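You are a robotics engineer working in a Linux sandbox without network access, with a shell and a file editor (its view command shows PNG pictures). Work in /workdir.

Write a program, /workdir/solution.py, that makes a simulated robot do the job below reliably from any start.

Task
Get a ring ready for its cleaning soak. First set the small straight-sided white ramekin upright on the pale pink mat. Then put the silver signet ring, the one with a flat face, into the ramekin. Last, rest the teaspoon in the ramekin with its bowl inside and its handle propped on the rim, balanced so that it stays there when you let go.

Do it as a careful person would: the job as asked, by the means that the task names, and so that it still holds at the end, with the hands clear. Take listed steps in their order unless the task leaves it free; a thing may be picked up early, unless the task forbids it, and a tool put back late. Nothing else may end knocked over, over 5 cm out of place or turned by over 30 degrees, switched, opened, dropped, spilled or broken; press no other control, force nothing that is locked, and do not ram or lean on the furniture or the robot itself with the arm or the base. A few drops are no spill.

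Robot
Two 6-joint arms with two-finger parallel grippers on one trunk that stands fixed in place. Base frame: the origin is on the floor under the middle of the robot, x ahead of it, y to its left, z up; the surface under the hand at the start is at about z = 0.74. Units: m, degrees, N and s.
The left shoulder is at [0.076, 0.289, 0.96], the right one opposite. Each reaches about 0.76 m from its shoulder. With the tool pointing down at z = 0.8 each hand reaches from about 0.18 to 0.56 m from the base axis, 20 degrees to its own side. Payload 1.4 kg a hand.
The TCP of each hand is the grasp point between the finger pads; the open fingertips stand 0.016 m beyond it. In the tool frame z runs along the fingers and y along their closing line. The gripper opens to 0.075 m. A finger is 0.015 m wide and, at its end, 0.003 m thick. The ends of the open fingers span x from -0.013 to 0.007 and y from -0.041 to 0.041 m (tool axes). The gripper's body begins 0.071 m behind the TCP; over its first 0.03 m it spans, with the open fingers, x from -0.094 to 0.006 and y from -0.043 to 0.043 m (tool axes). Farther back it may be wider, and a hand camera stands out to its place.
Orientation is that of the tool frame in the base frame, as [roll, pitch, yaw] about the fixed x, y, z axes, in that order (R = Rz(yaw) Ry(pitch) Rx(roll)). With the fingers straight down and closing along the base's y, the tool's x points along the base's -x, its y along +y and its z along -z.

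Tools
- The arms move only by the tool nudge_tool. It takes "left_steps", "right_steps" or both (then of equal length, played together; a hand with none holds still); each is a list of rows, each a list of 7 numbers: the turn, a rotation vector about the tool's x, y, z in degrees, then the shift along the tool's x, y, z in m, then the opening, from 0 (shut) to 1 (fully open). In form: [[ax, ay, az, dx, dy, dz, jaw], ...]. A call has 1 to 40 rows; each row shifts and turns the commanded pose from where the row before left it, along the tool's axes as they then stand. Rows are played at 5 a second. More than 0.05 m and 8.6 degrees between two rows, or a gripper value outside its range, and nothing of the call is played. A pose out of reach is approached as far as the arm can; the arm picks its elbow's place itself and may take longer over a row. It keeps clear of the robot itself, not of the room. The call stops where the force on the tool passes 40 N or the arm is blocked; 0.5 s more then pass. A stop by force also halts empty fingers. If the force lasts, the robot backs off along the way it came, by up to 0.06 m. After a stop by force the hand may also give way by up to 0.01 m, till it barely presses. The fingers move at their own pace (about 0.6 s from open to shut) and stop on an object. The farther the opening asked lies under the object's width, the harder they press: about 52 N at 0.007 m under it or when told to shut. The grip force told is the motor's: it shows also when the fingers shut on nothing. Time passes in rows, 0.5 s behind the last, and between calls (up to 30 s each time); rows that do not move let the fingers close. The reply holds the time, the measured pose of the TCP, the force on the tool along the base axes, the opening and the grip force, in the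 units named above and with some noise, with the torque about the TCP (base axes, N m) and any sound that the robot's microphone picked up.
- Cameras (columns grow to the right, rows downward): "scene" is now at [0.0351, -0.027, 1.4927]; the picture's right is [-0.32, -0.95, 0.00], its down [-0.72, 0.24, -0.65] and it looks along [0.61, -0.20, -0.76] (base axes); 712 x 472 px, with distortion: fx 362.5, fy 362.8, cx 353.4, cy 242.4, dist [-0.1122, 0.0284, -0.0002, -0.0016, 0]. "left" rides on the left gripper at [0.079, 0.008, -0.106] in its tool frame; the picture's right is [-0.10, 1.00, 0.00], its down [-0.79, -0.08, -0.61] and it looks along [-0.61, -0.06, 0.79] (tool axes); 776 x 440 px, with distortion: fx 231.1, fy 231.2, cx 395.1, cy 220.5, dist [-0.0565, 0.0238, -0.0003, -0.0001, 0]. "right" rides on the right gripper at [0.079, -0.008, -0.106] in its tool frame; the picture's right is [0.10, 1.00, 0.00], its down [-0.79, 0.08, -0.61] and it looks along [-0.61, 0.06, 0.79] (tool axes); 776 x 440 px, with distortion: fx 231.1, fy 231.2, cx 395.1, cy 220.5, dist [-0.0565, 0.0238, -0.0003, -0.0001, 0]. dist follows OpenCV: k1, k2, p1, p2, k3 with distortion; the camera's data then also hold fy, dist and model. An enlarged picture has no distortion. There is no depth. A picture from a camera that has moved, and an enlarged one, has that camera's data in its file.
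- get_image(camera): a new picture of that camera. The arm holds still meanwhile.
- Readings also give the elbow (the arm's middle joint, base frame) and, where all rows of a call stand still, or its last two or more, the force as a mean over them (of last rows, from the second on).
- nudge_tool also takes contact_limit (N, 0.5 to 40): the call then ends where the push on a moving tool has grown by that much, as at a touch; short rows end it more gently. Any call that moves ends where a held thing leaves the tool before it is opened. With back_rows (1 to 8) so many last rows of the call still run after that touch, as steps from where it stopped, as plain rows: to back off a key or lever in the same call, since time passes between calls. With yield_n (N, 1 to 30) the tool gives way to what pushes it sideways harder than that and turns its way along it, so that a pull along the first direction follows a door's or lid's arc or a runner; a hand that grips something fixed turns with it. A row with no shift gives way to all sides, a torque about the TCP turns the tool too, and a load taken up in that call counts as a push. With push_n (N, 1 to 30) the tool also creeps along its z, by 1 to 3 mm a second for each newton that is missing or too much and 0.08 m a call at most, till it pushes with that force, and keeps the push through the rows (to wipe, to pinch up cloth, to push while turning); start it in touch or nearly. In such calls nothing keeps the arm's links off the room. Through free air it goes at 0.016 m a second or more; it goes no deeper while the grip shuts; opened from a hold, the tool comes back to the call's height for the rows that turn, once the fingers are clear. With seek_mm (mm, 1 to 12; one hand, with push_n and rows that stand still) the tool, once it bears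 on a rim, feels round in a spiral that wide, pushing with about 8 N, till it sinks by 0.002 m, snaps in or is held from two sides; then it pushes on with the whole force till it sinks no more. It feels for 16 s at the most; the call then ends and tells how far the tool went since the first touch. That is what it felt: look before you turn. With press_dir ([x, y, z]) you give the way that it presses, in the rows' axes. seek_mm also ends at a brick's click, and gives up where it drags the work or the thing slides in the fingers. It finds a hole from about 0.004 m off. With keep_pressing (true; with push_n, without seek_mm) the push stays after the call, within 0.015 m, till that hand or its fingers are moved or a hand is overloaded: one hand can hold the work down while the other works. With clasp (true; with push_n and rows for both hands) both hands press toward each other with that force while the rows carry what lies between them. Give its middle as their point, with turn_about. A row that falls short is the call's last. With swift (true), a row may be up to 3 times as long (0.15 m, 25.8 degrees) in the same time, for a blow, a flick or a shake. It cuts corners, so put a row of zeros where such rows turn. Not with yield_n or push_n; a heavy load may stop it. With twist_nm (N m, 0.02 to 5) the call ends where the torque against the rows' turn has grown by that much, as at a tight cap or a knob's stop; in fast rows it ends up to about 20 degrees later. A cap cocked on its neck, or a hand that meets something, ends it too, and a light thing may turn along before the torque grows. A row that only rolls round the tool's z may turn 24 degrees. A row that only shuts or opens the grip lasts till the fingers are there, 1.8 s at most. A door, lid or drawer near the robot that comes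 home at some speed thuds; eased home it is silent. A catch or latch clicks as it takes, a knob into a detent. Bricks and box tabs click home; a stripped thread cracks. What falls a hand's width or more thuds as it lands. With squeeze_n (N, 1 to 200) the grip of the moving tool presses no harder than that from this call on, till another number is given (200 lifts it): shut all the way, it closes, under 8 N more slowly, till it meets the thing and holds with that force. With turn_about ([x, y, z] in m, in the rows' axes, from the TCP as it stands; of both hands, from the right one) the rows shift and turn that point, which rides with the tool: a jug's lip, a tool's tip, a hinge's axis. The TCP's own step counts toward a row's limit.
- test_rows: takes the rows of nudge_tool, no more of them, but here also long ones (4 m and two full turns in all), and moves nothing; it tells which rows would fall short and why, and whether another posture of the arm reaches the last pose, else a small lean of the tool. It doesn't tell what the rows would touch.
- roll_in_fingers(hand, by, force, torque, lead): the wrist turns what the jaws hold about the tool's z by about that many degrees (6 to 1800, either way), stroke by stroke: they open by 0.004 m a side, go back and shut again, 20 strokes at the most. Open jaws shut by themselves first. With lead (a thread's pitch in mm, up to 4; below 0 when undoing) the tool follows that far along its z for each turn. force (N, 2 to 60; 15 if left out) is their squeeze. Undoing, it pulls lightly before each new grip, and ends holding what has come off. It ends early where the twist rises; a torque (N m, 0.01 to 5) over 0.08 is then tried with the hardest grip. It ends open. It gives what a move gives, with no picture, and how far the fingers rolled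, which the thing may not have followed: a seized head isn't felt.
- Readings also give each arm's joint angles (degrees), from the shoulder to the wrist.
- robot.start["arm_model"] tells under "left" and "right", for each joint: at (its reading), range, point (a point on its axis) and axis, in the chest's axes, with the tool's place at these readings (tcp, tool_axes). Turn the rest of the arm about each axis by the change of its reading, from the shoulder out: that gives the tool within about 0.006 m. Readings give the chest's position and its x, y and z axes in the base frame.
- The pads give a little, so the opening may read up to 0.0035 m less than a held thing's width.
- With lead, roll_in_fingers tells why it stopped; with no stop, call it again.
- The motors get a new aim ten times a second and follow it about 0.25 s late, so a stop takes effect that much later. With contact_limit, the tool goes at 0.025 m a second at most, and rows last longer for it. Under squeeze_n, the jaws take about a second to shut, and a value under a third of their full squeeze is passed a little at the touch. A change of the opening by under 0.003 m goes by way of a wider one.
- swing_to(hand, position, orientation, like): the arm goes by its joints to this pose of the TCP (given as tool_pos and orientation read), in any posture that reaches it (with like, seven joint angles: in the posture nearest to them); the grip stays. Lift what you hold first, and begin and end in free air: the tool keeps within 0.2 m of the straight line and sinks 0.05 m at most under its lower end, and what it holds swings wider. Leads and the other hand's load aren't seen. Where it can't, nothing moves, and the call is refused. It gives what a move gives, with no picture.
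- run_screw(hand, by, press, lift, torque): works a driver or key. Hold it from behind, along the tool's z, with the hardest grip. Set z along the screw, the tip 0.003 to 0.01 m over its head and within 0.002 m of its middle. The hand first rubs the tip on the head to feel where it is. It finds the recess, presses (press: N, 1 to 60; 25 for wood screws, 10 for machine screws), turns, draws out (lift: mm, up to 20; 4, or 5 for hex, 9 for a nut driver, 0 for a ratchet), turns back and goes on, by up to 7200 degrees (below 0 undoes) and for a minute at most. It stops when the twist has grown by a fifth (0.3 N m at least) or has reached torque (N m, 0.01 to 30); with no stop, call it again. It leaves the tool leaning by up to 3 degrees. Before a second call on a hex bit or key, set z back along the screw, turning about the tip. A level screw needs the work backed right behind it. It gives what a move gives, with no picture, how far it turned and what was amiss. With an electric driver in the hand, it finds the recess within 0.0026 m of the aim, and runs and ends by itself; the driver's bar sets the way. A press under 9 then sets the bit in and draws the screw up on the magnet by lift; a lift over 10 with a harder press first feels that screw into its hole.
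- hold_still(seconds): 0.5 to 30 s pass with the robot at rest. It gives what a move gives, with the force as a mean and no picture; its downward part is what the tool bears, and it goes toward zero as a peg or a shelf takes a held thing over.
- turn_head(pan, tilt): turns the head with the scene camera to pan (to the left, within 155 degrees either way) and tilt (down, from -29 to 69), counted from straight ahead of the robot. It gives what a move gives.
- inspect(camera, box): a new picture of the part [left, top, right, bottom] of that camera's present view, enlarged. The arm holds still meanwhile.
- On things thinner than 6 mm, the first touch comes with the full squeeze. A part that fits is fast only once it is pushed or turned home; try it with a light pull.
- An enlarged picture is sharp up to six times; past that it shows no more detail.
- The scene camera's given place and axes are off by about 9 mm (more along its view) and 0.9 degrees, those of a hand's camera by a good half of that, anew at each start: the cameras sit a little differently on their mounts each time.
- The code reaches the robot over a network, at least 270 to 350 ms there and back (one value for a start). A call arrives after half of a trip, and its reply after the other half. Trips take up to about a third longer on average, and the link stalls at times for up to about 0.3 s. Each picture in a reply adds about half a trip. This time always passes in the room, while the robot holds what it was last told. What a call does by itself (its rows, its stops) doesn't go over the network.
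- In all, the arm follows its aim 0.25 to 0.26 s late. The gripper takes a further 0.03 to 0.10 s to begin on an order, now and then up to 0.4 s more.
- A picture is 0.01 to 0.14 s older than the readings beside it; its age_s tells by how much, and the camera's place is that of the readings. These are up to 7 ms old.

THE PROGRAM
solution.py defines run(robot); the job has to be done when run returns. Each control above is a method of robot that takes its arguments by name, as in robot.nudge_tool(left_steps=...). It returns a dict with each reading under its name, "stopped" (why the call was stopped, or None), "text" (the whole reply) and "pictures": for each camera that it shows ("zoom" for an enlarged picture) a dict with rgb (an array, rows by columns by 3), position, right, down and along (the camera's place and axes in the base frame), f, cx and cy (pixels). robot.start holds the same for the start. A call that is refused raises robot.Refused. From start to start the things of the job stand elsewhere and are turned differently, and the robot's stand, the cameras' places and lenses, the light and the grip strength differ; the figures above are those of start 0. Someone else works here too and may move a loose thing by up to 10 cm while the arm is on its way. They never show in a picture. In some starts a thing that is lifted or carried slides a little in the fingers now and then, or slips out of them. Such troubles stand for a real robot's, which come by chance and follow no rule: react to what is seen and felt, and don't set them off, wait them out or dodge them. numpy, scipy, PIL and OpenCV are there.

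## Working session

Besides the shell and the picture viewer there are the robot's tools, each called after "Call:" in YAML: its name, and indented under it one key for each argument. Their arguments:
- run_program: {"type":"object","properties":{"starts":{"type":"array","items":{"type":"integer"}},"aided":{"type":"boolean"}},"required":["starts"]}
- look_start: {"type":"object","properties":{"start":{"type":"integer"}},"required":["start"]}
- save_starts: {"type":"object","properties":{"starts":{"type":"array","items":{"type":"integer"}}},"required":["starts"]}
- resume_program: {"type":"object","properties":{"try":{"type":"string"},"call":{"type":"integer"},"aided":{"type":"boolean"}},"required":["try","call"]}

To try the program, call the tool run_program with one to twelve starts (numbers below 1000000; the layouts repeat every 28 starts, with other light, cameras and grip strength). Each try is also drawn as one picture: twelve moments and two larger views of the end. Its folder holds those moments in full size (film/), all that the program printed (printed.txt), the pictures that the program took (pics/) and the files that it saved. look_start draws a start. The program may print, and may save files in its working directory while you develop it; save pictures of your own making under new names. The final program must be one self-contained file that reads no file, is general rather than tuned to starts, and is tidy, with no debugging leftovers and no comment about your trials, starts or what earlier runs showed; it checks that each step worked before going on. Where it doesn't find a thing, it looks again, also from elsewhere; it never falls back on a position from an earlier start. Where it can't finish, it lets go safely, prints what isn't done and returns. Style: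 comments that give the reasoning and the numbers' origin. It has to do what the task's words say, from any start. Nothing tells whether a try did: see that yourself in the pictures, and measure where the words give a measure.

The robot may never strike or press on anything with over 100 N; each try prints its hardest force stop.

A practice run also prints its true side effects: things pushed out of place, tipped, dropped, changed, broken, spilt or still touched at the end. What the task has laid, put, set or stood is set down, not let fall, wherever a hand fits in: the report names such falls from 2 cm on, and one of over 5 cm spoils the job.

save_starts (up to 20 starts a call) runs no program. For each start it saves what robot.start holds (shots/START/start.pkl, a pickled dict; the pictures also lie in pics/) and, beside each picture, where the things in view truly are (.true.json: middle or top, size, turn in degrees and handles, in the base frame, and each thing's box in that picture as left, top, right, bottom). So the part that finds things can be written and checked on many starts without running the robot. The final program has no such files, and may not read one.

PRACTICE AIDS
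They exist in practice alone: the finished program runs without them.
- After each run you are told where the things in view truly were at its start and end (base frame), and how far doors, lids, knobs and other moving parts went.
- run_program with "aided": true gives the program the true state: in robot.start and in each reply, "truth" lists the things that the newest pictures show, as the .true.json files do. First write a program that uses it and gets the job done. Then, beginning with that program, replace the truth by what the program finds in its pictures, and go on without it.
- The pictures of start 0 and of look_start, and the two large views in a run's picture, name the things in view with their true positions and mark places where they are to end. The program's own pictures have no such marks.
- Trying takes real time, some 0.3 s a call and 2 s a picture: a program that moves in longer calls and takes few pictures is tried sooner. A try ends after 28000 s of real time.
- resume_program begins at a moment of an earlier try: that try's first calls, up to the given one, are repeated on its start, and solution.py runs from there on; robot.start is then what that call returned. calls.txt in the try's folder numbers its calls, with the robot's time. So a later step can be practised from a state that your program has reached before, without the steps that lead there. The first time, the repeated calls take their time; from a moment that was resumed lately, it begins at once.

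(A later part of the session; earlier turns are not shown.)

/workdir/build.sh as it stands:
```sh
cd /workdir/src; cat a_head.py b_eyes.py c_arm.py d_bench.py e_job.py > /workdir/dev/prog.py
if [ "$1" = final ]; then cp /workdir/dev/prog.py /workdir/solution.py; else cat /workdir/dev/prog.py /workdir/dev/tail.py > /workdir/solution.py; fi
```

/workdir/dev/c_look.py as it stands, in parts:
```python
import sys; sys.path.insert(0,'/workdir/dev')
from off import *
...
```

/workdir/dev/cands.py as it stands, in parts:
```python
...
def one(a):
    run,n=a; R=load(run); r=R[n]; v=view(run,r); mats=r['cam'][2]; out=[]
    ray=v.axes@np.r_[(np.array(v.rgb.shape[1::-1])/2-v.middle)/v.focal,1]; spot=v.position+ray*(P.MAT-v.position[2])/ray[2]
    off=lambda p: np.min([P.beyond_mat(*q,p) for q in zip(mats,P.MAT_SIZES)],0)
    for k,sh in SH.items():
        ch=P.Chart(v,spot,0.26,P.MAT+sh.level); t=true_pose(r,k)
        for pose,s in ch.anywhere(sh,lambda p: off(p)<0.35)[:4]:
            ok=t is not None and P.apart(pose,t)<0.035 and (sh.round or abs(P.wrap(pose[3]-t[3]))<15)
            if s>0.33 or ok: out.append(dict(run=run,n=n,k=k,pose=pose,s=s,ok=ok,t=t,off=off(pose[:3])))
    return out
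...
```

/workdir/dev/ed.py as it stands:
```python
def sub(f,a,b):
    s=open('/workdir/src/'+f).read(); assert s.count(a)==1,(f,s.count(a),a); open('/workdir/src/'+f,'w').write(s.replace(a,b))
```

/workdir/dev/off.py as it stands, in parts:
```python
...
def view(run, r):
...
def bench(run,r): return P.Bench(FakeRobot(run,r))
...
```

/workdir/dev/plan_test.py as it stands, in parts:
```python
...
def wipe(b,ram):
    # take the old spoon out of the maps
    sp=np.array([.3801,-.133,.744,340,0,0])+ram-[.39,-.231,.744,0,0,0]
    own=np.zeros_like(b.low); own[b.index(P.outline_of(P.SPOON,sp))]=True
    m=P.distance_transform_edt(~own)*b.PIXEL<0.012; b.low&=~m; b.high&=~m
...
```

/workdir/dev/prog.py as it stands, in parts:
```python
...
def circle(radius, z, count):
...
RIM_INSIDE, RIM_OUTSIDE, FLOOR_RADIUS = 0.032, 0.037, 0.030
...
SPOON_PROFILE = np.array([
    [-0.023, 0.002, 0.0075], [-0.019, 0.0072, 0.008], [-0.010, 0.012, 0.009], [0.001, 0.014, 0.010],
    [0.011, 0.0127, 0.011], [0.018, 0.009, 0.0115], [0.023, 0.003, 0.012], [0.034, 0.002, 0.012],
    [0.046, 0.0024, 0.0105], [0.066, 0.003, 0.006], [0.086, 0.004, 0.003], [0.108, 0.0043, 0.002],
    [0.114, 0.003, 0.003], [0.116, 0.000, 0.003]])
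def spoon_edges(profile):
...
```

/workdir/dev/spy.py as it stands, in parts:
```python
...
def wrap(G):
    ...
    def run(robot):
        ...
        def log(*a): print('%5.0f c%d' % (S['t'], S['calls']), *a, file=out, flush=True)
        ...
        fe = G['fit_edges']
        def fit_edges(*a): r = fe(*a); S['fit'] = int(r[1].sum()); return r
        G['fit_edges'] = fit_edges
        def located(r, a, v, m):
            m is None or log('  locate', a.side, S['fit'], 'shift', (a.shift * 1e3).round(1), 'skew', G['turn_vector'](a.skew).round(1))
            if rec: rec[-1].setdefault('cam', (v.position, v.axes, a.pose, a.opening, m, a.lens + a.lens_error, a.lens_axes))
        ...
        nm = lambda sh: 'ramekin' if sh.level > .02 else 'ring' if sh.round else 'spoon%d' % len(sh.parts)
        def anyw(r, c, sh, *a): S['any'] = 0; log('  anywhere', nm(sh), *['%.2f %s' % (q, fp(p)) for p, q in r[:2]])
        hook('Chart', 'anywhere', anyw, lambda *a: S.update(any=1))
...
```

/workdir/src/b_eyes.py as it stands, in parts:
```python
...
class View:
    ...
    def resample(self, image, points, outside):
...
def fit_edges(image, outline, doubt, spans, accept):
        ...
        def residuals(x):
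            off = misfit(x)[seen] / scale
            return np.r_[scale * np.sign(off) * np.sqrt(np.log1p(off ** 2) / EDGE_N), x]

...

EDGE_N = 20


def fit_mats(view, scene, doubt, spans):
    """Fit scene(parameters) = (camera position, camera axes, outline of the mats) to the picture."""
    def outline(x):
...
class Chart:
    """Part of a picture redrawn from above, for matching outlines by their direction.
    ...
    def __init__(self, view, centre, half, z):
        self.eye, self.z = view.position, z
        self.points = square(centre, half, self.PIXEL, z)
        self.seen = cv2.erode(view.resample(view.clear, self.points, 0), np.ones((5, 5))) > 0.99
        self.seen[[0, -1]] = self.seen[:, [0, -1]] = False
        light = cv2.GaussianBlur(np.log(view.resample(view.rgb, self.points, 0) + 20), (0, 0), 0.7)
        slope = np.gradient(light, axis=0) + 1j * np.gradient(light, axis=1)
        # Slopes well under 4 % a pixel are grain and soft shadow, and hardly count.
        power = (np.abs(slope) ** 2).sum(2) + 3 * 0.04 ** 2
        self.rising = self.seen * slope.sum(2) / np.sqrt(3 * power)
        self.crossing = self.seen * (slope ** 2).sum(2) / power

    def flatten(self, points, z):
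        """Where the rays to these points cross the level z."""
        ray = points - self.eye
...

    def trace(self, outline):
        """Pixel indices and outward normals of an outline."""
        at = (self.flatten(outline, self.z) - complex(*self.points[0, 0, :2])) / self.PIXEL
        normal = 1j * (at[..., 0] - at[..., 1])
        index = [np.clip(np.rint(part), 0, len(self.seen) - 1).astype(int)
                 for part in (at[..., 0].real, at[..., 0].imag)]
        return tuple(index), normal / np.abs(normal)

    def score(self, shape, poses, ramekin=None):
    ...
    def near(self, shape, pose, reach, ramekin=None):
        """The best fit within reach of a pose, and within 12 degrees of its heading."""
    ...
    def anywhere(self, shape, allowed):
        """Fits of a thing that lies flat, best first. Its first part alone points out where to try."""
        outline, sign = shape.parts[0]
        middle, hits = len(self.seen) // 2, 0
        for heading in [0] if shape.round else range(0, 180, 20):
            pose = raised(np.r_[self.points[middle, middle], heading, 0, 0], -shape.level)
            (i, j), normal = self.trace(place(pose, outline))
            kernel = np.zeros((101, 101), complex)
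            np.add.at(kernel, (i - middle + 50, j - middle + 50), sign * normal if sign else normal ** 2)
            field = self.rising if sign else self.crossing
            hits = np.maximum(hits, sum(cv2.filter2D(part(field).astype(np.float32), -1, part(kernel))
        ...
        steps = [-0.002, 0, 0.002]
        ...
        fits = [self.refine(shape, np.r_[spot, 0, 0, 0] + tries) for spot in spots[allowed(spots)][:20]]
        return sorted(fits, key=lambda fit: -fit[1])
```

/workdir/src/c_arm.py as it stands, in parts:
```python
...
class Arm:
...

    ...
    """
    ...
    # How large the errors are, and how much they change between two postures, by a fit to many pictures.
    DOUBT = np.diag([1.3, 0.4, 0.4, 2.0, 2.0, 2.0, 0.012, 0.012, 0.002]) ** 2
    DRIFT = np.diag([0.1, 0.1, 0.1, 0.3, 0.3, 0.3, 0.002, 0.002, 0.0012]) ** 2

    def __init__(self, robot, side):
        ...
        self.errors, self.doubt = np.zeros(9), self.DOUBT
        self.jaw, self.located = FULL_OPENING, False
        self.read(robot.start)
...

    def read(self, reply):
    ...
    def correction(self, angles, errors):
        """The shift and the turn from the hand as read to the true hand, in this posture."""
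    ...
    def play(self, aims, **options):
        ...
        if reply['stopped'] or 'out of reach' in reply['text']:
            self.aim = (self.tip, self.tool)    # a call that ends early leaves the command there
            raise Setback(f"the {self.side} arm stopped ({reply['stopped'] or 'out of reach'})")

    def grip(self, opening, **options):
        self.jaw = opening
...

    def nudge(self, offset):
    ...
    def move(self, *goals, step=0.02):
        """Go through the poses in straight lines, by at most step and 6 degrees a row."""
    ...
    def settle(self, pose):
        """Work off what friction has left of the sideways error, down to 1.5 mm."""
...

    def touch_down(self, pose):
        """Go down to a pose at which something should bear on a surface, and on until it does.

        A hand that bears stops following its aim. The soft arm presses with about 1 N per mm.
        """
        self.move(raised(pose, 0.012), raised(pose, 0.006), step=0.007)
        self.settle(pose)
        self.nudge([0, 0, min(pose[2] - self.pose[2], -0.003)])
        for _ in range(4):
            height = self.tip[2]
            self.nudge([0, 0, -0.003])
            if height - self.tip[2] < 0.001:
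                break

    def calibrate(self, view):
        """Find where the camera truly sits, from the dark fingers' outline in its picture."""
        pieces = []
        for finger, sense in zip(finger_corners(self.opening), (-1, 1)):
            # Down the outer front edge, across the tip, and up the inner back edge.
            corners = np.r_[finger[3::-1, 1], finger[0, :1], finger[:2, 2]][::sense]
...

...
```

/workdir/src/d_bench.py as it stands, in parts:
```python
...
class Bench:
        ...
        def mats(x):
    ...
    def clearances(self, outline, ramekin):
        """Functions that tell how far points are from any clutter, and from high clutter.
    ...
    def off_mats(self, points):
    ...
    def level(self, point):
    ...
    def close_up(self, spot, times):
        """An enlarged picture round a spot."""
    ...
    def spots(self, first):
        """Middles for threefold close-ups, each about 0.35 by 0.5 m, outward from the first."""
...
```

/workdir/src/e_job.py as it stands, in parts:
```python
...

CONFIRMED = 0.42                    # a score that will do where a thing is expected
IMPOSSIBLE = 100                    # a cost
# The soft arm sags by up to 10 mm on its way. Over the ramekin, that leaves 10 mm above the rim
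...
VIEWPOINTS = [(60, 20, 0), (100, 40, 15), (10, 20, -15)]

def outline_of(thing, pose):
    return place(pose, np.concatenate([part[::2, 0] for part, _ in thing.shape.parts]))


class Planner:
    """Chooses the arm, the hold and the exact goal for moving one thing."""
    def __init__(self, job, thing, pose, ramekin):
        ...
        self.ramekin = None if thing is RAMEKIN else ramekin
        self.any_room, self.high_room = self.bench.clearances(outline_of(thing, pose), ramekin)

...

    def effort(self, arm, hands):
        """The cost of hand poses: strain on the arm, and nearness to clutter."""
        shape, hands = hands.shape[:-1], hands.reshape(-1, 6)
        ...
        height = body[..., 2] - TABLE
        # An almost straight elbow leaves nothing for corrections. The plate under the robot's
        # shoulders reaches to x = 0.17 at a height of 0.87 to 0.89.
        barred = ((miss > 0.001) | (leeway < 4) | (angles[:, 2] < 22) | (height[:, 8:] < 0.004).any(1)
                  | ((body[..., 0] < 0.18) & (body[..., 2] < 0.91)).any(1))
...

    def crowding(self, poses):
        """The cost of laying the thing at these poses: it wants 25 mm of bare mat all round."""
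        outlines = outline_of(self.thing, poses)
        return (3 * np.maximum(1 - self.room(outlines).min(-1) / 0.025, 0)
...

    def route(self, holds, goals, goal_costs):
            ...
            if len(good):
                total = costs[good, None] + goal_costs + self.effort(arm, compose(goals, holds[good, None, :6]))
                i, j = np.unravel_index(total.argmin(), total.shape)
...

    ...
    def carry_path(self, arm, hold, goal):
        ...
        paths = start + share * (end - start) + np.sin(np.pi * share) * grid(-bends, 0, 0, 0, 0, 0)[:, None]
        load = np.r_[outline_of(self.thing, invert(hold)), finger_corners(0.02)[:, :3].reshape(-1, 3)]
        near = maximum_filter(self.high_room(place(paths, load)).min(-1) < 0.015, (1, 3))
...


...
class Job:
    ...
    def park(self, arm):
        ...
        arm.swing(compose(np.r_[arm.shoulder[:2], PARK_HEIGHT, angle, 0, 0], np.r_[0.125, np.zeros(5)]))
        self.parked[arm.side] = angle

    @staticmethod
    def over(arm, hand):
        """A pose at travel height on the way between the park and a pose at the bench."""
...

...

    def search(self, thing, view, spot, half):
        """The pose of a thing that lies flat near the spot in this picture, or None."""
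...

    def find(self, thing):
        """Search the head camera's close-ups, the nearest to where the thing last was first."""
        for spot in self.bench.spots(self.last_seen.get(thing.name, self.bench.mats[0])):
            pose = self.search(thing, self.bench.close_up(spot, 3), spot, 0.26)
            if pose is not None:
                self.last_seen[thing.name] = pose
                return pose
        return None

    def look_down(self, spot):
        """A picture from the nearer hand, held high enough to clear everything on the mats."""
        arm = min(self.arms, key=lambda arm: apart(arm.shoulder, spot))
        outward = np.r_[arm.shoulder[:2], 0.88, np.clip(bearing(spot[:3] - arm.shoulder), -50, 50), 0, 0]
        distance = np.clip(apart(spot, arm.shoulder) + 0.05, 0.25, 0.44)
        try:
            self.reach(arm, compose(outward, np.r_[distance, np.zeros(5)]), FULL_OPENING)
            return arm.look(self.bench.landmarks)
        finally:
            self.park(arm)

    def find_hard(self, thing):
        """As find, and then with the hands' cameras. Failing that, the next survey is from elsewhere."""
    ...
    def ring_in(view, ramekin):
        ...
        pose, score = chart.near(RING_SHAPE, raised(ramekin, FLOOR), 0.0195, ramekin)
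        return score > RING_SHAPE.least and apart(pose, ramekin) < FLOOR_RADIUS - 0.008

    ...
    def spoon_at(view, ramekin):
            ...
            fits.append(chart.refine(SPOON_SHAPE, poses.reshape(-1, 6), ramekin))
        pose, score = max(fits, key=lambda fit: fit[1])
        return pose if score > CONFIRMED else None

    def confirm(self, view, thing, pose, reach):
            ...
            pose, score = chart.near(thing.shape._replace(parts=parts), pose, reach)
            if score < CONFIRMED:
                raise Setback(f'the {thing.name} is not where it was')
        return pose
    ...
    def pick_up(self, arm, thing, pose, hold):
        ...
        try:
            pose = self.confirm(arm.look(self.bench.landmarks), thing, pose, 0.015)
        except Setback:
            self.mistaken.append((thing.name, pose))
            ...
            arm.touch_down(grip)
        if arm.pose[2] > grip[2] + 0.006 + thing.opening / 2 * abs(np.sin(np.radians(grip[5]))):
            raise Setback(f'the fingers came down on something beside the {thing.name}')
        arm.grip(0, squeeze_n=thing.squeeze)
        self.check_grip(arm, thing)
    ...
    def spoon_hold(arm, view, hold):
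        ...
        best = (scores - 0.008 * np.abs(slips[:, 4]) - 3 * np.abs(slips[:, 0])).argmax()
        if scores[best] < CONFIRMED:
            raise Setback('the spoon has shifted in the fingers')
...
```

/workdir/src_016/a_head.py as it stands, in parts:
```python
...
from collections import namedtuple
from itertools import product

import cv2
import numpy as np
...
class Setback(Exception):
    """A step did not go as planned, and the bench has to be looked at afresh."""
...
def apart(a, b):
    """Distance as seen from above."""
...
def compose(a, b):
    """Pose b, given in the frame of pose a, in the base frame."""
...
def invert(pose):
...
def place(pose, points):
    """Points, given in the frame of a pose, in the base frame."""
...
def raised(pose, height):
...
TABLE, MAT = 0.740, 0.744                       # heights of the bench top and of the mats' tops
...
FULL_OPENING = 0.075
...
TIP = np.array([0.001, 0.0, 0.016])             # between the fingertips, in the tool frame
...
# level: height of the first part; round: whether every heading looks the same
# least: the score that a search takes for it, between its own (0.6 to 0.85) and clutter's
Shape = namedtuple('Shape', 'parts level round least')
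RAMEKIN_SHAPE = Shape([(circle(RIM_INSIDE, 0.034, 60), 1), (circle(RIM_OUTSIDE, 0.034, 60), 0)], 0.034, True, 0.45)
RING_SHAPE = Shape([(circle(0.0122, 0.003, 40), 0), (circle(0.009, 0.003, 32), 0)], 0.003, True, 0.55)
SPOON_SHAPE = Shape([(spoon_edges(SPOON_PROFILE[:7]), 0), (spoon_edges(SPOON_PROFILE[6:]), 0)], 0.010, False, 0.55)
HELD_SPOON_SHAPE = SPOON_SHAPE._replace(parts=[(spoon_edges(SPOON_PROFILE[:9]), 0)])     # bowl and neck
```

```bash
cd /workdir; cat > dev/e2.py <<'EOF'
import sys; sys.path.insert(0,'/workdir/dev')
from ed import sub
sub('b_eyes.py','''/ EDGE_N), x]''','''/ 20), x]''')
sub('b_eyes.py','''EDGE_N = 20


''','')
sub('b_eyes.py','''        light = cv2.GaussianBlur(np.log(view.resample(view.rgb, self.points, 0) + 20), (0, 0), 0.7)
''','''        rgb = view.resample(view.rgb, self.points, 0)
        light = cv2.GaussianBlur(np.log(rgb + 20), (0, 0), 0.7)
''')
sub('b_eyes.py','''        self.crossing = self.seen * (slope ** 2).sum(2) / power
''','''        self.crossing = self.seen * (slope ** 2).sum(2) / power
        # Bench and mats are pale and plain; the robot, the drawers and the bead boxes are not.
        self.bare = self.seen * (rgb.max(2) > 110) * (1 - np.abs(self.crossing))
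''')
sub('b_eyes.py','''    def trace(self, outline):
        """Pixel indices and outward normals of an outline."""
        at = (self.flatten(outline, self.z) - complex(*self.points[0, 0, :2])) / self.PIXEL
        normal = 1j * (at[..., 0] - at[..., 1])
        index = [np.clip(np.rint(part), 0, len(self.seen) - 1).astype(int)
                 for part in (at[..., 0].real, at[..., 0].imag)]
        return tuple(index), normal / np.abs(normal)
''','''    def trace(self, outline, outward=0):
        """Pixel indices of an outline, or of a line that far outside it, and its outward normals."""
        at = self.flatten(outline, self.z)
        normal = 1j * (at[..., 0] - at[..., 1]) / np.abs(at[..., 0] - at[..., 1])
        pixel = (at[..., 0] + outward * normal - complex(*self.points[0, 0, :2])) / self.PIXEL
        index = [np.clip(np.rint(part), 0, len(self.seen) - 1).astype(int) for part in (pixel.real, pixel.imag)]
        return tuple(index), normal
''')
sub('b_eyes.py','''        """Fits of a thing that lies flat, best first. Its first part alone points out where to try."""''',
'''        """Fits of a thing that lies flat, each with its score, less up to 0.2 for clutter all round it.

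        The thing's first part alone points out where to try.
        """''')
sub('b_eyes.py','''        return sorted(fits, key=lambda fit: -fit[1])''','''        return [(pose, score - 0.2 * (1 - self.bare[self.trace(outline_of(shape, pose), 0.012)[0]].mean()))
                for pose, score in fits]''')
sub('a_head.py','''# least: the score that a search takes for it, between its own (0.6 to 0.85) and clutter's
''','''# least: the score that will do where it is expected; it mostly gets 0.5 to 0.85
''')
sub('a_head.py','0.034, True, 0.45)','0.034, True, 0.42)')
sub('a_head.py','0.003, True, 0.55)','0.003, True, 0.35)')
sub('a_head.py','0.010, False, 0.55)','0.010, False, 0.42)')
sub('a_head.py','''# bowl and neck
''','''# bowl and neck


def outline_of(shape, pose):
    return place(pose, np.concatenate([part[::2] for part, _ in shape.parts]))
''')
f='e_job.py'
sub(f,'''def outline_of(thing, pose):
    return place(pose, np.concatenate([part[::2, 0] for part, _ in thing.shape.parts]))


''','')
sub(f,"self.bench.clearances(outline_of(thing, pose), ramekin)","self.bench.clearances(outline_of(thing.shape, pose), ramekin)")
sub(f,"outlines = outline_of(self.thing, poses)","outlines = outline_of(self.thing.shape, poses)[..., 0, :]")
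sub(f,"np.r_[outline_of(self.thing, invert(hold)), ","np.r_[outline_of(self.thing.shape, invert(hold))[:, 0], ")
sub(f,'''CONFIRMED = 0.42                    # a score that will do where a thing is expected
''','''SURE, LIKELY = 0.52, 0.40           # scores in a search: above all clutter's, and worth a closer look
''')
sub(f,'''    def effort(self, arm, hands):
        """The cost of hand poses: strain on the arm, and nearness to clutter."""''','''    def effort(self, arm, hands, bend=22):
        """The cost of hand poses: strain on the arm, and nearness to clutter.

        An elbow bent by 22 degrees leaves 10 mm of reach for corrections, one bent by 40 leaves 30.
        """''')
sub(f,'''        # An almost straight elbow leaves nothing for corrections. The plate under the robot's
        # shoulders reaches to x = 0.17 at a height of 0.87 to 0.89.
''','''        # The plate under the robot's shoulders reaches to x = 0.17 at a height of 0.87 to 0.89.
''')
sub(f,"(angles[:, 2] < 22)","(angles[:, 2] < bend)")
sub(f,"compose(goals, holds[good, None, :6]))","compose(goals, holds[good, None, :6]), 40)")
s=open('/workdir/src/'+f).read(); a=s.index('    def search('); b=s.index('    def look_down')
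s=s[:a]+'''    def search(self, thing, view, spot):
        """The best fit of a thing that lies flat within 0.26 m of the spot, as (score, pose)."""
        chart, fits = Chart(view, spot, 0.26, MAT + thing.shape.level), []
        for pose, score in chart.anywhere(thing.shape, lambda points: self.bench.off_mats(points) < 0.35):
            doubts = sum(name == thing.name and apart(pose, other) < 0.02 for name, other in self.mistaken)
            fits.append((score - 0.05 * doubts, pose))
        score, pose = max(fits, key=itemgetter(0), default=(0, None))
        if score > LIKELY:
            pose[2] = self.bench.level(pose)
            pose = chart.near(thing.shape, pose, 0.0045)[0]
        return score, pose

'''+s[b:]
a=s.index('    def find_hard('); b=s.index('    @staticmethod\n    def ring_in')
s=s[:a]+'''    def find(self, thing):
        """Search the head camera's close-ups, from where the thing last was, and then with the hands'.

        Failing that, the next survey is from elsewhere.
        """
        first, best = self.last_seen.get(thing.name, self.bench.mats[0]), (0, None)
        for spot in self.bench.spots(first):
            if best[0] < SURE:
                best = max(best, self.search(thing, self.bench.close_up(spot, 3), spot), key=itemgetter(0))
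        for spot in [first, *self.bench.mats]:
            if best[0] < LIKELY:
                best = self.search(thing, self.look_down(spot), spot)
        if best[0] < LIKELY:
            self.viewpoint = (self.viewpoint + 1) % len(VIEWPOINTS)
            raise Setback(f'the {thing.name} is not to be seen')
        self.last_seen[thing.name] = best[1]
        return best[1]

'''+s[b:]
s=s.replace('find_hard(','find(')
open('/workdir/src/'+f,'w').write(s)
sub('a_head.py','from itertools import product\n','from itertools import product\nfrom operator import itemgetter\n')
sub(f,"return score > RING_SHAPE.least and apart","return score > SEEN_INSIDE and apart")
sub(f,"return pose if score > CONFIRMED else None","return pose if score > SPOON_SHAPE.least else None")
sub(f,"pose, score = max(fits, key=lambda fit: fit[1])","pose, score = max(fits, key=itemgetter(1))")
sub(f,"            if score < CONFIRMED:\n","            if score < thing.shape.least:\n")
sub(f,"if scores[best] < CONFIRMED:","if scores[best] < HELD_SPOON_SHAPE.least:")
sub(f,"score > SEEN_INSIDE","score > LIKELY")
sub(f,"thing, pose, 0.015)\n        except","thing, pose, 0.018)\n        except")
sub(f,'''        if arm.pose[2] > grip[2] + 0.006 + thing.opening / 2 * abs(np.sin(np.radians(grip[5]))):
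            raise Setback(f'the fingers came down on something beside the {thing.name}')
''','''        # Of leaning fingers only the lower one is down, and it rises by this much as they close.
        rise, high = (thing.opening - 0.005) / 2 * abs(np.sin(np.radians(grip[5]))), arm.pose[2] - grip[2]
        if high > rise + 0.007:
            raise Setback(f'the fingers came down on something beside the {thing.name}')
        if rise > 0.0015:
            arm.jaw = 0.012
            arm.move(raised(grip, high - rise))
''')
sub(f,'''        self.parked[arm.side] = angle
''','''        arm.regain()
        self.parked[arm.side] = angle
''')
f='c_arm.py'
sub(f,'''    DOUBT = np.diag([1.3, 0.4, 0.4, 2.0, 2.0, 2.0, 0.012, 0.012, 0.002]) ** 2
    DRIFT = np.diag([0.1, 0.1, 0.1, 0.3, 0.3, 0.3, 0.002, 0.002, 0.0012]) ** 2
''','''    DOUBT = np.diag([1.3, 0.5, 0.5, 2.0, 2.0, 2.0, 0.012, 0.012, 0.003]) ** 2
    DRIFT = np.diag([0.2, 0.1, 0.1, 0.3, 0.3, 0.3, 0.002, 0.002, 0.0012]) ** 2
    BEARING = 8                                 # N upward; friction alone reads up to 4
''')
sub(f,"self.jaw, self.located = FULL_OPENING, False","self.jaw, self.located, self.astray = FULL_OPENING, False, False")
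sub(f,'''            self.aim = (self.tip, self.tool)    # a call that ends early leaves the command there
''','''            # A call that ends early leaves the command about where the hand is.
            self.aim, self.astray = (self.tip, self.tool), True
''')
sub(f,'''    def grip(self''','''    def regain(self):
        """Rows are relative, so after a stop the command is made known again by an absolute move."""
        if self.astray:
            tip, tool = self.aim
            self.read(self.robot.swing_to(
                hand=self.side, position=(tip - tool @ TIP).tolist(), like=np.insert(self.angles, 2, 0).tolist(),
                orientation=Rotation.from_matrix(tool).as_euler('xyz', degrees=True).tolist()))
            self.astray = False

    def grip(self''')
s=open('/workdir/src/'+f).read(); a=s.index('    def touch_down('); b=s.index('    def calibrate')
s=s[:a]+'''    def touch_down(self, pose):
        """Go down to a pose at which something should bear on a surface, and on until it does.

        A hand that bears stops following its aim. The soft arm presses with about 1 N per mm,
        so the force tells of a thing that has slid in the fingers and bears early.
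        """
        self.move(raised(pose, 0.012), raised(pose, 0.006), step=0.007)
        if self.push > self.BEARING:
            return
        self.settle(pose)
        self.nudge([0, 0, np.clip(pose[2] - self.pose[2], -0.008, -0.003)])
        for _ in range(4):
            height = self.tip[2]
            if self.push < self.BEARING:
                self.nudge([0, 0, -0.003])
            if height - self.tip[2] < 0.001:
                break

'''+s[b:]
open('/workdir/src/'+f,'w').write(s)
EOF
python3 dev/e2.py && bash build.sh && python3 - <<'EOF'
s=open('/workdir/dev/spy.py').read()
s=s.replace("""        def located(r, a, v, m):
            m is None or log('  locate', a.side, S['fit'], 'shift', (a.shift * 1e3).round(1), 'skew', G['turn_vector'](a.skew).round(1))""",
"""        def located(r, a, v, q, m):
            sh, sk = a.correction(q, a.errors)
            m is None or log('  locate', a.side, S['fit'], 'shift', (sh * 1e3).round(1), 'skew', G['turn_vector'](sk).round(1))""")
s=s.replace("int(r[1].sum())","int(r[2].sum())")
s=s.replace("for p, q in r[:2]])","for p, q in sorted(r, key=lambda f: -f[1])[:2]])")
open('/workdir/dev/spy.py','w').write(s)
s=open('/workdir/dev/cands.py').read()
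s=s.replace("ch.anywhere(sh,lambda p: off(p)<0.35)[:4]","sorted(ch.anywhere(sh,lambda p: off(p)<0.35),key=lambda f:-f[1])[:3]")
open('/workdir/dev/cands.py','w').write(s)
s=open('/workdir/dev/plan_test.py').read()
s=s.replace("P.outline_of(P.SPOON,sp)","P.outline_of(P.SPOON_SHAPE,sp)")
open('/workdir/dev/plan_test.py','w').write(s)
EOF
OMP_NUM_THREADS=1 timeout 500 python3 dev/cands.py dev/c1.pkl 017 016; python3 dev/c_look.py spoon
```

```text
288
1034
ramekin
    016_start21 0.78 0.5 0.5 0.52 0.51 0.51 0.51 0.45 0.52 0.53
    016_start24 0.74 0.63 0.67 0.66
    016_start3 0.79 0.55 0.54 0.5 0.52 0.53 0.54 0.5 0.58
    016_start5 0.71 0.62 0.62 0.2 0.62 0.15 0.5 0.16 0.63 0.63 0.49 0.41 0.2 0.27 0.41 0.52 0.42 0.41 0.63 0.61 0.65 0.61 0.61 0.63 0.62
    016_start6 0.74 0.76 0.76 0.6 0.62 0.65 0.63 0.54 0.66 0.64 0.67 0.65 0.63 0.54 0.61 0.65 0.64 0.64
    016_start9 0.71 0.61 0.64 0.59 0.63 0.65 0.65 0.62
    017_start0 0.7 0.67 0.76 0.71
    017_start1 0.78 0.75 0.78 0.74 0.78
    017_start10 0.73 0.72 0.72 0.66
    017_start11 0.82 0.82 0.82 0.15
    017_start12 0.7 0.69 0.69
    017_start2 0.71 0.62 0.72 0.79
    017_start3 0.78 0.76 0.75
    017_start4 0.66 0.67 0.67 0.79
    017_start5 0.71 0.73 0.7 0.7
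    017_start6 0.75 0.78 0.5 0.76
    017_start7 0.66 0.72 0.72
    017_start8 0.79 0.8 0.8 0.79 0.79
  false []
ring
    016_start21 0.63 0.64 0.5 0.5 0.5 0.5 0.48 0.29
    016_start24 0.64 0.63 0.47
    016_start3 0.66 0.67 0.5 0.51 0.48 0.48 0.48 0.5
    016_start5 0.73 0.73 0.57 0.56 0.56 0.58 0.59 0.5 0.51 0.59 0.56 0.51 0.52 0.55 0.59 0.59 0.58 0.48 0.55 0.48
    016_start6 0.77 0.76 0.75 0.77 0.61 0.69 0.51 0.44 0.49 0.48 0.51 0.49 0.5 0.45 0.44 0.48 0.48 0.49
    016_start9 0.7 0.7 0.57 0.56 0.53 0.57 0.51
    017_start0 0.65 0.65 0.63 0.67 0.65 0.58 0.56
    017_start1 0.53 0.51 0.55 0.56 0.53 0.48 0.54
    017_start10 0.72 0.69 0.71 0.74 0.74
    017_start11 0.57 0.59 0.59 0.54 0.64 0.63 0.51
    017_start12 0.69 0.7 0.69 0.68 0.68
    017_start2 0.57 0.66 0.65 0.61
    017_start3 0.67 0.65 0.67 0.69 0.64
    017_start4 0.65 0.65 0.61 0.58 0.57 0.61 0.62
    017_start5 0.72 0.73 0.72 0.74 0.72
    017_start6 0.77 0.76 0.77
    017_start7 0.71 0.65 0.73 0.38 0.57 0.68
    017_start8 0.64 0.58 0.63 0.66 0.63
  false [0.41, 0.41, 0.41, 0.4, 0.4, 0.4, 0.4, 0.4, 0.39, 0.39, 0.39, 0.39, 0.39, 0.39, 0.39, 0.39, 0.39, 0.38, 0.38, 0.38, 0.38, 0.38, 0.38, 0.38, 0.38, 0.38, 0.38, 0.38, 0.38, 0.38]
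spoon
    016_start21 0.69 0.67 0.67 0.67 0.36 0.53
    016_start24 0.6 0.59 0.6 0.4
    016_start3 0.68 0.6 0.58 0.5
    016_start5 0.62 0.49 0.52 0.49 0.48
    016_start6 0.7 0.72 0.72 0.71
    016_start9 0.69 0.75 0.75 0.46
    017_start0 0.71 0.7 0.72 0.69
    017_start1 0.67 0.68 0.44 0.67
    017_start10 0.57 0.51 0.59 0.59
    017_start11 0.64 0.63 0.66 0.64
    017_start12 0.71 0.71 0.7 0.7
    017_start2 0.69 0.7 0.68 0.69
    017_start3 0.68 0.69 0.69 0.69
    017_start4 0.61 0.62 0.57 0.61
    017_start5 0.61 0.59
    017_start6 0.72 0.73
    017_start7 0.61 0.61
    017_start8 0.64 0.64 0.66 0.67 0.57
  false [0.46, 0.45, 0.45, 0.44, 0.43, 0.43, 0.43, 0.43, 0.43, 0.43, 0.43, 0.43, 0.43, 0.43, 0.42, 0.42, 0.42, 0.42, 0.42, 0.42, 0.42, 0.42, 0.42, 0.42, 0.42, 0.42, 0.42, 0.42, 0.42, 0.42]
```

View /workdir/v/a.jpg

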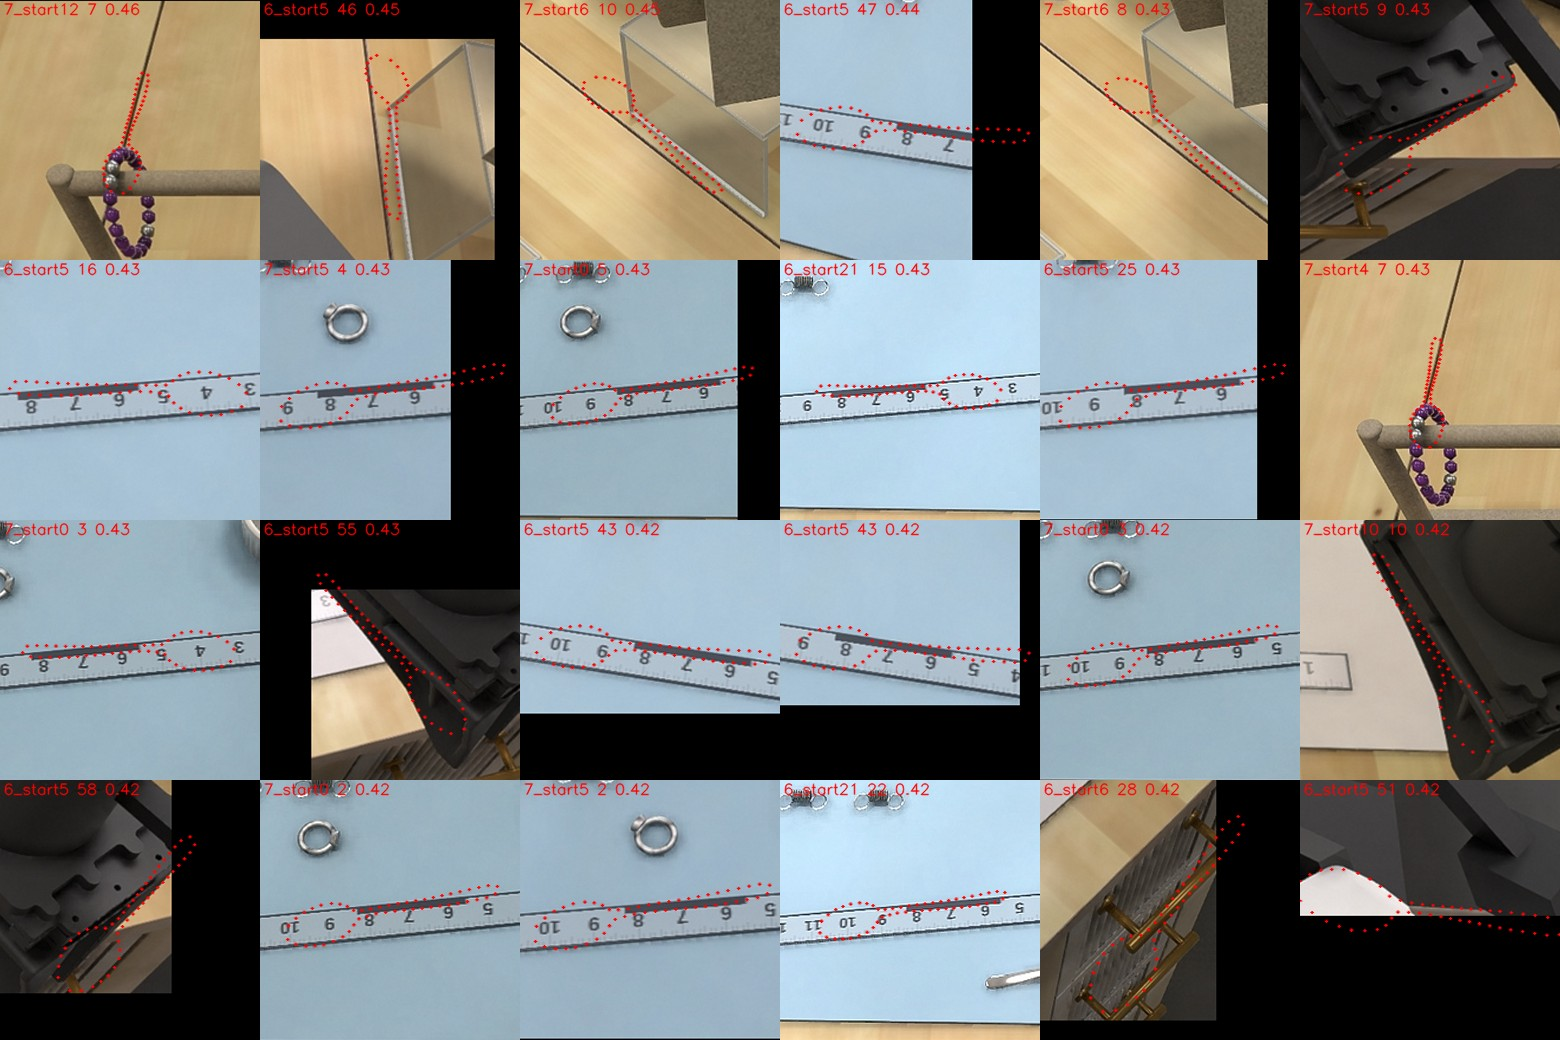

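```bash
cd /workdir; cat > dev/e3.py <<'EOF'
import sys; sys.path.insert(0,'/workdir/dev')
from ed import sub
s=open('/workdir/src/a_head.py').read(); a=s.index('# least: the score'); b=s.index('HELD_SPOON_SHAPE')
s=s[:a]+'''# least: the score that will do where the thing is expected; it mostly gets 0.5 to 0.85
# clutter: the best score that anything else on the bench gets in a search for it
Shape = namedtuple('Shape', 'parts level round least clutter')
RAMEKIN_SHAPE = Shape([(circle(RIM_INSIDE, 0.034, 60), 1), (circle(RIM_OUTSIDE, 0.034, 60), 0)],
                      0.034, True, 0.42, 0.36)
RING_SHAPE = Shape([(circle(0.0122, 0.003, 40), 0), (circle(0.009, 0.003, 32), 0)],
                   0.003, True, 0.35, 0.42)
SPOON_SHAPE = Shape([(spoon_edges(SPOON_PROFILE[:7]), 0), (spoon_edges(SPOON_PROFILE[6:]), 0)],
                    0.010, False, 0.42, 0.46)
'''+s[b:]
open('/workdir/src/a_head.py','w').write(s)
f='e_job.py'
sub(f,"SURE, LIKELY = 0.52, 0.40           # scores in a search: above all clutter's, and worth a closer look\n","")
sub(f,'''"""The best fit of a thing that lies flat within 0.26 m of the spot, as (score, pose)."""''',
'''"""The best fit of a thing that lies flat near the spot, as (lead over clutter's score, pose)."""''')
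sub(f,"fits.append((score - 0.05 * doubts, pose))","fits.append((score - thing.shape.clutter - 0.04 * doubts, pose))")
sub(f,'''        score, pose = max(fits, key=itemgetter(0), default=(0, None))
        if score > LIKELY:
''','''        lead, pose = max(fits, key=itemgetter(0), default=(0, None))
        if lead > 0:
''')
sub(f,"        return score, pose\n","        return lead, pose\n")
sub(f,"            if best[0] < SURE:\n","            if best[0] < 0.08:          # a narrow lead counts only if no other place has a better one\n")
sub(f,"            if best[0] < LIKELY:\n                best","            if best[0] <= 0:\n                best")
sub(f,"        if best[0] < LIKELY:\n","        if best[0] <= 0:\n")
sub(f,"score > LIKELY and","score > RING_SHAPE.clutter and")
EOF
python3 dev/e3.py && bash build.sh && python3 -m pyflakes dev/prog.py
```

```text
python3.13: No module named pyflakes
```

Call:
run_program:
  starts: [5,6,3,24]
  aided: true

```text
start 5: the program ran to its end; ended at 193 s after 111 calls; force stops 0; side effects: none; picture: runs/018_start5/film.png
truly, at the start (base frame, m): bead dish middle [0.46, -0.035, 0.761], turned -166.0 degrees; pink bead mat middle [0.438, -0.298, 0.742], turned 88.0 degrees; silver signet ring middle [0.423, 0.105, 0.748], turned 56.0 degrees; bead spoon middle [0.659, 0.081, 0.747], turned -81.0 degrees; short ruler middle [0.35, -0.286, 0.745], turned 88.0 degrees; long ruler middle [0.37, 0.068, 0.745], turned 95.0 degrees; blue bead mat middle [0.408, 0.068, 0.742], turned 89.0 degrees; spring bead stopper middle [0.467, 0.15, 0.749], turned 90.0 degrees; spring bead stopper middle [0.467, 0.21, 0.749], turned 90.0 degrees; silver loop earring middle [0.453, -0.457, 1.122], turned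 90.0 degrees; silver disc earring middle [0.419, -0.509, 1.134], turned 90.0 degrees; wire script pendant middle [0.416, -0.531, 1.108], turned 90.0 degrees; beaded tassel earring middle [0.391, -0.561, 0.832], turned 90.0 degrees; branch earring stand middle [0.382, -0.537, 0.966], turned 90.0 degrees; rear top drawer middle [0.426, -0.399, 0.609], slid to 0.0 (shut 0.0, open 0.305); purple bracelet middle [0.68, 0.295, 0.852], turned 90.0 degrees
truly, at the end (base frame, m): bead dish middle [0.441, -0.269, 0.761], turned 168.0 degrees; pink bead mat middle [0.438, -0.298, 0.742], turned 88.0 degrees; silver signet ring middle [0.432, -0.269, 0.756], turned 4.0 degrees; bead spoon middle [0.479, -0.27, 0.779], turned 179.0 degrees; short ruler middle [0.35, -0.286, 0.745], turned 88.0 degrees; silver loop earring middle [0.453, -0.457, 1.122], turned 90.0 degrees; silver disc earring middle [0.419, -0.509, 1.134], turned 90.0 degrees; wire script pendant middle [0.416, -0.531, 1.108], turned 90.0 degrees; branch earring stand middle [0.382, -0.537, 0.966], turned 90.0 degrees; beaded tassel earring middle [0.391, -0.561, 0.832], turned 90.0 degrees; ultrasonic cleaner plug middle [0.282, 0.78, 0.835], turned 90.0 degrees; measuring jug middle [0.51, 0.54, 0.812], turned 30.0 degrees; long ruler middle [0.37, 0.068, 0.745], turned 95.0 degrees
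truly, parts that move: rear top drawer slides from 0 (shut) to 305 (open) mm: 0 at the start, 0 to 0 on the way, 0 at the end; silver link turns from 0 (shut) to 75 (open) degrees: 0 at the start, 0 to 0 on the way, 0 at the end; silver link turns from 0 (shut) to 75 (open) degrees: -0.1 at the start, -0.1 to -0.1 on the way, -0.1 at the end
Looking again, as the ring is not where it was.
Done: the ramekin is on the pink mat, with the ring in it and the spoon propped on its rim.

start 6: the program ran to its end; ended at 172 s after 96 calls; force stops 0; side effects: none; picture: runs/018_start6/film.png
truly, at the start (base frame, m): bead dish middle [0.219, 0.201, 0.763], turned 152.0 degrees; pink bead mat middle [0.414, 0.064, 0.742], turned 133.0 degrees; silver signet ring middle [0.224, 0.336, 0.748], turned -143.0 degrees; bead spoon middle [0.342, 0.564, 0.747], turned -137.0 degrees; short ruler middle [0.344, 0.01, 0.745], turned 133.0 degrees; blue bead mat middle [0.134, 0.301, 0.742], turned 134.0 degrees; far bead box lid middle [0.487, 0.402, 0.778], turned to -0.0 degrees (shut 0.0, open 115.0); long ruler middle [0.107, 0.275, 0.745], turned 140.0 degrees; silver loop earring middle [0.537, -0.038, 1.122], turned 135.0 degrees; far bead box middle [0.487, 0.403, 0.758], turned 135.0 degrees; silver disc earring middle [0.55, -0.099, 1.134], turned 135.0 degrees; wire script pendant middle [0.564, -0.117, 1.108], turned 135.0 degrees; purple bracelet middle [0.166, 0.654, 0.852], turned 135.0 degrees; beaded tassel earring middle [0.567, -0.155, 0.832], turned 135.0 degrees; branch earring stand middle [0.543, -0.145, 0.966], turned 135.0 degrees; bracelet arm middle [0.184, 0.636, 0.81], turned 135.0 degrees
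truly, at the end (base frame, m): bead dish middle [0.394, 0.075, 0.761], turned 107.0 degrees; pink bead mat middle [0.414, 0.064, 0.742], turned 133.0 degrees; silver signet ring middle [0.392, 0.07, 0.756], turned 88.0 degrees; bead spoon middle [0.424, 0.054, 0.778], turned 150.0 degrees; blue bead mat middle [0.134, 0.301, 0.742], turned 134.0 degrees; long ruler middle [0.107, 0.274, 0.745], turned 140.0 degrees; purple bracelet middle [0.166, 0.654, 0.852], turned 135.0 degrees; bracelet arm middle [0.184, 0.636, 0.81], turned 135.0 degrees; short ruler middle [0.344, 0.01, 0.745], turned 133.0 degrees; far bead box lid middle [0.487, 0.402, 0.778], turned to -0.0 degrees (shut 0.0, open 115.0); grey bead middle [0.463, 0.283, 0.748], turned 127.0 degrees; grey bead middle [0.463, 0.268, 0.748], turned -134.0 degrees; grey bead middle [0.471, 0.289, 0.748], turned 10.0 degrees; far bead box middle [0.487, 0.403, 0.758], turned 135.0 degrees; branch earring stand middle [0.543, -0.145, 0.966], turned 135.0 degrees; beaded tassel earring middle [0.567, -0.155, 0.832], turned 135.0 degrees
truly, parts that move: far bead box lid turns from 0 (shut) to 115 (open) degrees: -0 at the start, -0 to -0 on the way, -0 at the end; rear top drawer slides from 0 (shut) to 305 (open) mm: 0 at the start, 0 to 0 on the way, 0 at the end; near bead box lid turns from 0 (shut) to 115 (open) degrees: -0 at the start, -0 to -0 on the way, -0 at the end
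Done: the ramekin is on the pink mat, with the ring in it and the spoon propped on its rim.

start 3: the program ran to its end; ended at 278 s after 148 calls; force stops 0; side effects: none; picture: runs/018_start3/film.png
truly, at the start (base frame, m): bead dish middle [0.343, 0.054, 0.763], turned -61.0 degrees; pink bead mat middle [0.388, -0.248, 0.742], turned 89.0 degrees; silver signet ring middle [0.385, 0.119, 0.748], turned -108.0 degrees; bead spoon middle [0.591, 0.106, 0.747], turned -15.0 degrees; long ruler middle [0.32, 0.118, 0.745], turned 95.0 degrees; blue bead mat middle [0.358, 0.118, 0.742], turned 89.0 degrees; spring bead stopper middle [0.417, 0.2, 0.749], turned 90.0 degrees; short ruler middle [0.3, -0.235, 0.745], turned 88.0 degrees; spring bead stopper middle [0.417, 0.26, 0.749], turned 90.0 degrees; silver loop earring middle [0.403, -0.406, 1.122], turned 90.0 degrees; silver disc earring middle [0.369, -0.459, 1.134], turned 90.0 degrees; purple bracelet middle [0.63, 0.345, 0.852], turned 90.0 degrees; far bead box lid middle [0.679, -0.06, 0.778], turned to -0.0 degrees (shut 0.0, open 115.0); wire script pendant middle [0.366, -0.481, 1.108], turned 90.0 degrees; far bead box middle [0.679, -0.059, 0.758], turned 90.0 degrees; bracelet arm middle [0.63, 0.32, 0.81], turned 90.0 degrees
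truly, at the end (base frame, m): bead dish middle [0.389, -0.229, 0.761], turned -104.0 degrees; pink bead mat middle [0.388, -0.248, 0.742], turned 89.0 degrees; silver signet ring middle [0.385, -0.231, 0.756], turned -138.0 degrees; bead spoon middle [0.685, 0.086, 0.747], turned -14.0 degrees; white bead middle [0.695, 0.02, 0.748], turned 141.0 degrees; white bead middle [0.705, 0.019, 0.748], turned 38.0 degrees; white bead middle [0.696, 0.009, 0.748], turned -78.0 degrees; white bead middle [0.706, 0.009, 0.748], turned 1.0 degrees; white bead middle [0.716, 0.009, 0.748], turned -35.0 degrees; white bead middle [0.705, 0.0, 0.748], turned 149.0 degrees; white bead middle [0.715, -0.001, 0.748], turned -30.0 degrees; white bead middle [0.706, -0.01, 0.748], turned 32.0 degrees; green bead middle [0.67, -0.026, 0.749], turned 116.0 degrees; navy blue bead middle [0.588, 0.009, 0.748], turned -70.0 degrees; green bead middle [0.656, -0.026, 0.749], turned -154.0 degrees; navy blue bead middle [0.577, 0.019, 0.748], turned -20.0 degrees
truly, parts that move: far bead box lid turns from 0 (shut) to 115 (open) degrees: -0 at the start, -0 to -0 on the way, -0 at the end; rear top drawer slides from 0 (shut) to 305 (open) mm: 0 at the start, 0 to 0 on the way, 0 at the end
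Looking again, as the spoon is not where it was.
Looking again, as the left arm stopped (out of reach).
Looking again, as the left arm stopped (out of reach).
Looking again, as the left arm stopped (out of reach).
Looking again, as the left arm stopped (out of reach).
Looking again, as the left arm stopped (out of reach).
Looking again, as the left arm stopped (out of reach).
Looking again, as the left arm stopped (out of reach).
CRASH Traceback (most recent call last):
  File "/workdir/dev/spy.py", line 81, in run
    try: run0(R())
         ~~~~^^^^^
  File "solution.py", line 1127, in run
    if job.next_step():
       ~~~~~~~~~~~~~^^
  File "/workdir/dev/spy.py", line 35, in g
    if before: before(*a, **k)
               ~~~~~~^^^^^^^^^
  File "/workdir/dev/spy.py", line 79, in count
    if S['rounds'] > G.get('_ROUNDS', 99): raise RuntimeError('round limit of the trial')
                                           ^^^^^^^^^^^^^^^^^^^^^^^^^^^^^^^^^^^^^^^^^^^^^^
RuntimeError: round limit of the trial

start 24: the program ran to its end; ended at 163 s after 96 calls; force stops 0; side effects: none; picture: runs/018_start24/film.png
truly, at the start (base frame, m): bead dish middle [0.419, 0.051, 0.761], turned 3.0 degrees; pink bead mat middle [0.388, -0.198, 0.742], turned 88.0 degrees; silver signet ring middle [0.378, 0.16, 0.748], turned -116.0 degrees; bead spoon middle [0.577, 0.232, 0.747], turned 162.0 degrees; long ruler middle [0.32, 0.168, 0.745], turned 95.0 degrees; blue bead mat middle [0.358, 0.168, 0.742], turned 89.0 degrees; spring bead stopper middle [0.417, 0.25, 0.749], turned 90.0 degrees; short ruler middle [0.3, -0.186, 0.745], turned 88.0 degrees; spring bead stopper middle [0.417, 0.31, 0.749], turned 90.0 degrees; silver loop earring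 middle [0.403, -0.357, 1.122], turned 90.0 degrees; purple bracelet middle [0.63, 0.395, 0.852], turned 90.0 degrees; bracelet arm middle [0.63, 0.37, 0.81], turned 90.0 degrees; silver disc earring middle [0.369, -0.409, 1.134], turned 90.0 degrees; wire script pendant middle [0.366, -0.431, 1.108], turned 90.0 degrees; beaded tassel earring middle [0.341, -0.461, 0.832], turned 90.0 degrees; far bead box lid middle [0.679, -0.01, 0.778], turned to -0.0 degrees (shut 0.0, open 115.0)
truly, at the end (base frame, m): bead dish middle [0.388, -0.178, 0.761], turned -15.0 degrees; pink bead mat middle [0.388, -0.198, 0.742], turned 88.0 degrees; silver signet ring middle [0.387, -0.178, 0.756], turned -159.0 degrees; bead spoon middle [0.429, -0.167, 0.779], turned -177.0 degrees; short ruler middle [0.3, -0.185, 0.745], turned 88.0 degrees; silver loop earring middle [0.403, -0.357, 1.122], turned 90.0 degrees; wire script pendant middle [0.366, -0.431, 1.108], turned 90.0 degrees; silver disc earring middle [0.369, -0.409, 1.134], turned 90.0 degrees; beaded tassel earring middle [0.341, -0.461, 0.832], turned 90.0 degrees; branch earring stand middle [0.332, -0.437, 0.966], turned 90.0 degrees; long ruler middle [0.32, 0.168, 0.745], turned 95.0 degrees; spring bead stopper middle [0.417, 0.31, 0.749], turned 90.0 degrees; spring bead stopper middle [0.417, 0.25, 0.749], turned 90.0 degrees; blue bead mat middle [0.358, 0.168, 0.742], turned 89.0 degrees; red link middle [0.41, -0.541, 1.14], turned to 0.0 degrees (shut 0.0, open 75.0); red link middle [0.435, -0.525, 1.134], turned to 0.0 degrees (shut 0.0, open 75.0)
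truly, parts that move: far bead box lid turns from 0 (shut) to 115 (open) degrees: -0 at the start, -0 to -0 on the way, -0 at the end; rear top drawer slides from 0 (shut) to 305 (open) mm: 0 at the start, 0 to 0 on the way, 0 at the end; red link turns from 0 (shut) to 75 (open) degrees: 0 at the start, 0 to 0 on the way, 0 at the end; red link turns from 0 (shut) to 75 (open) degrees: 0 at the start, 0 to 0 on the way, 0 at the end
Done: the ramekin is on the pink mat, with the ring in it and the spoon propped on its rim.
```

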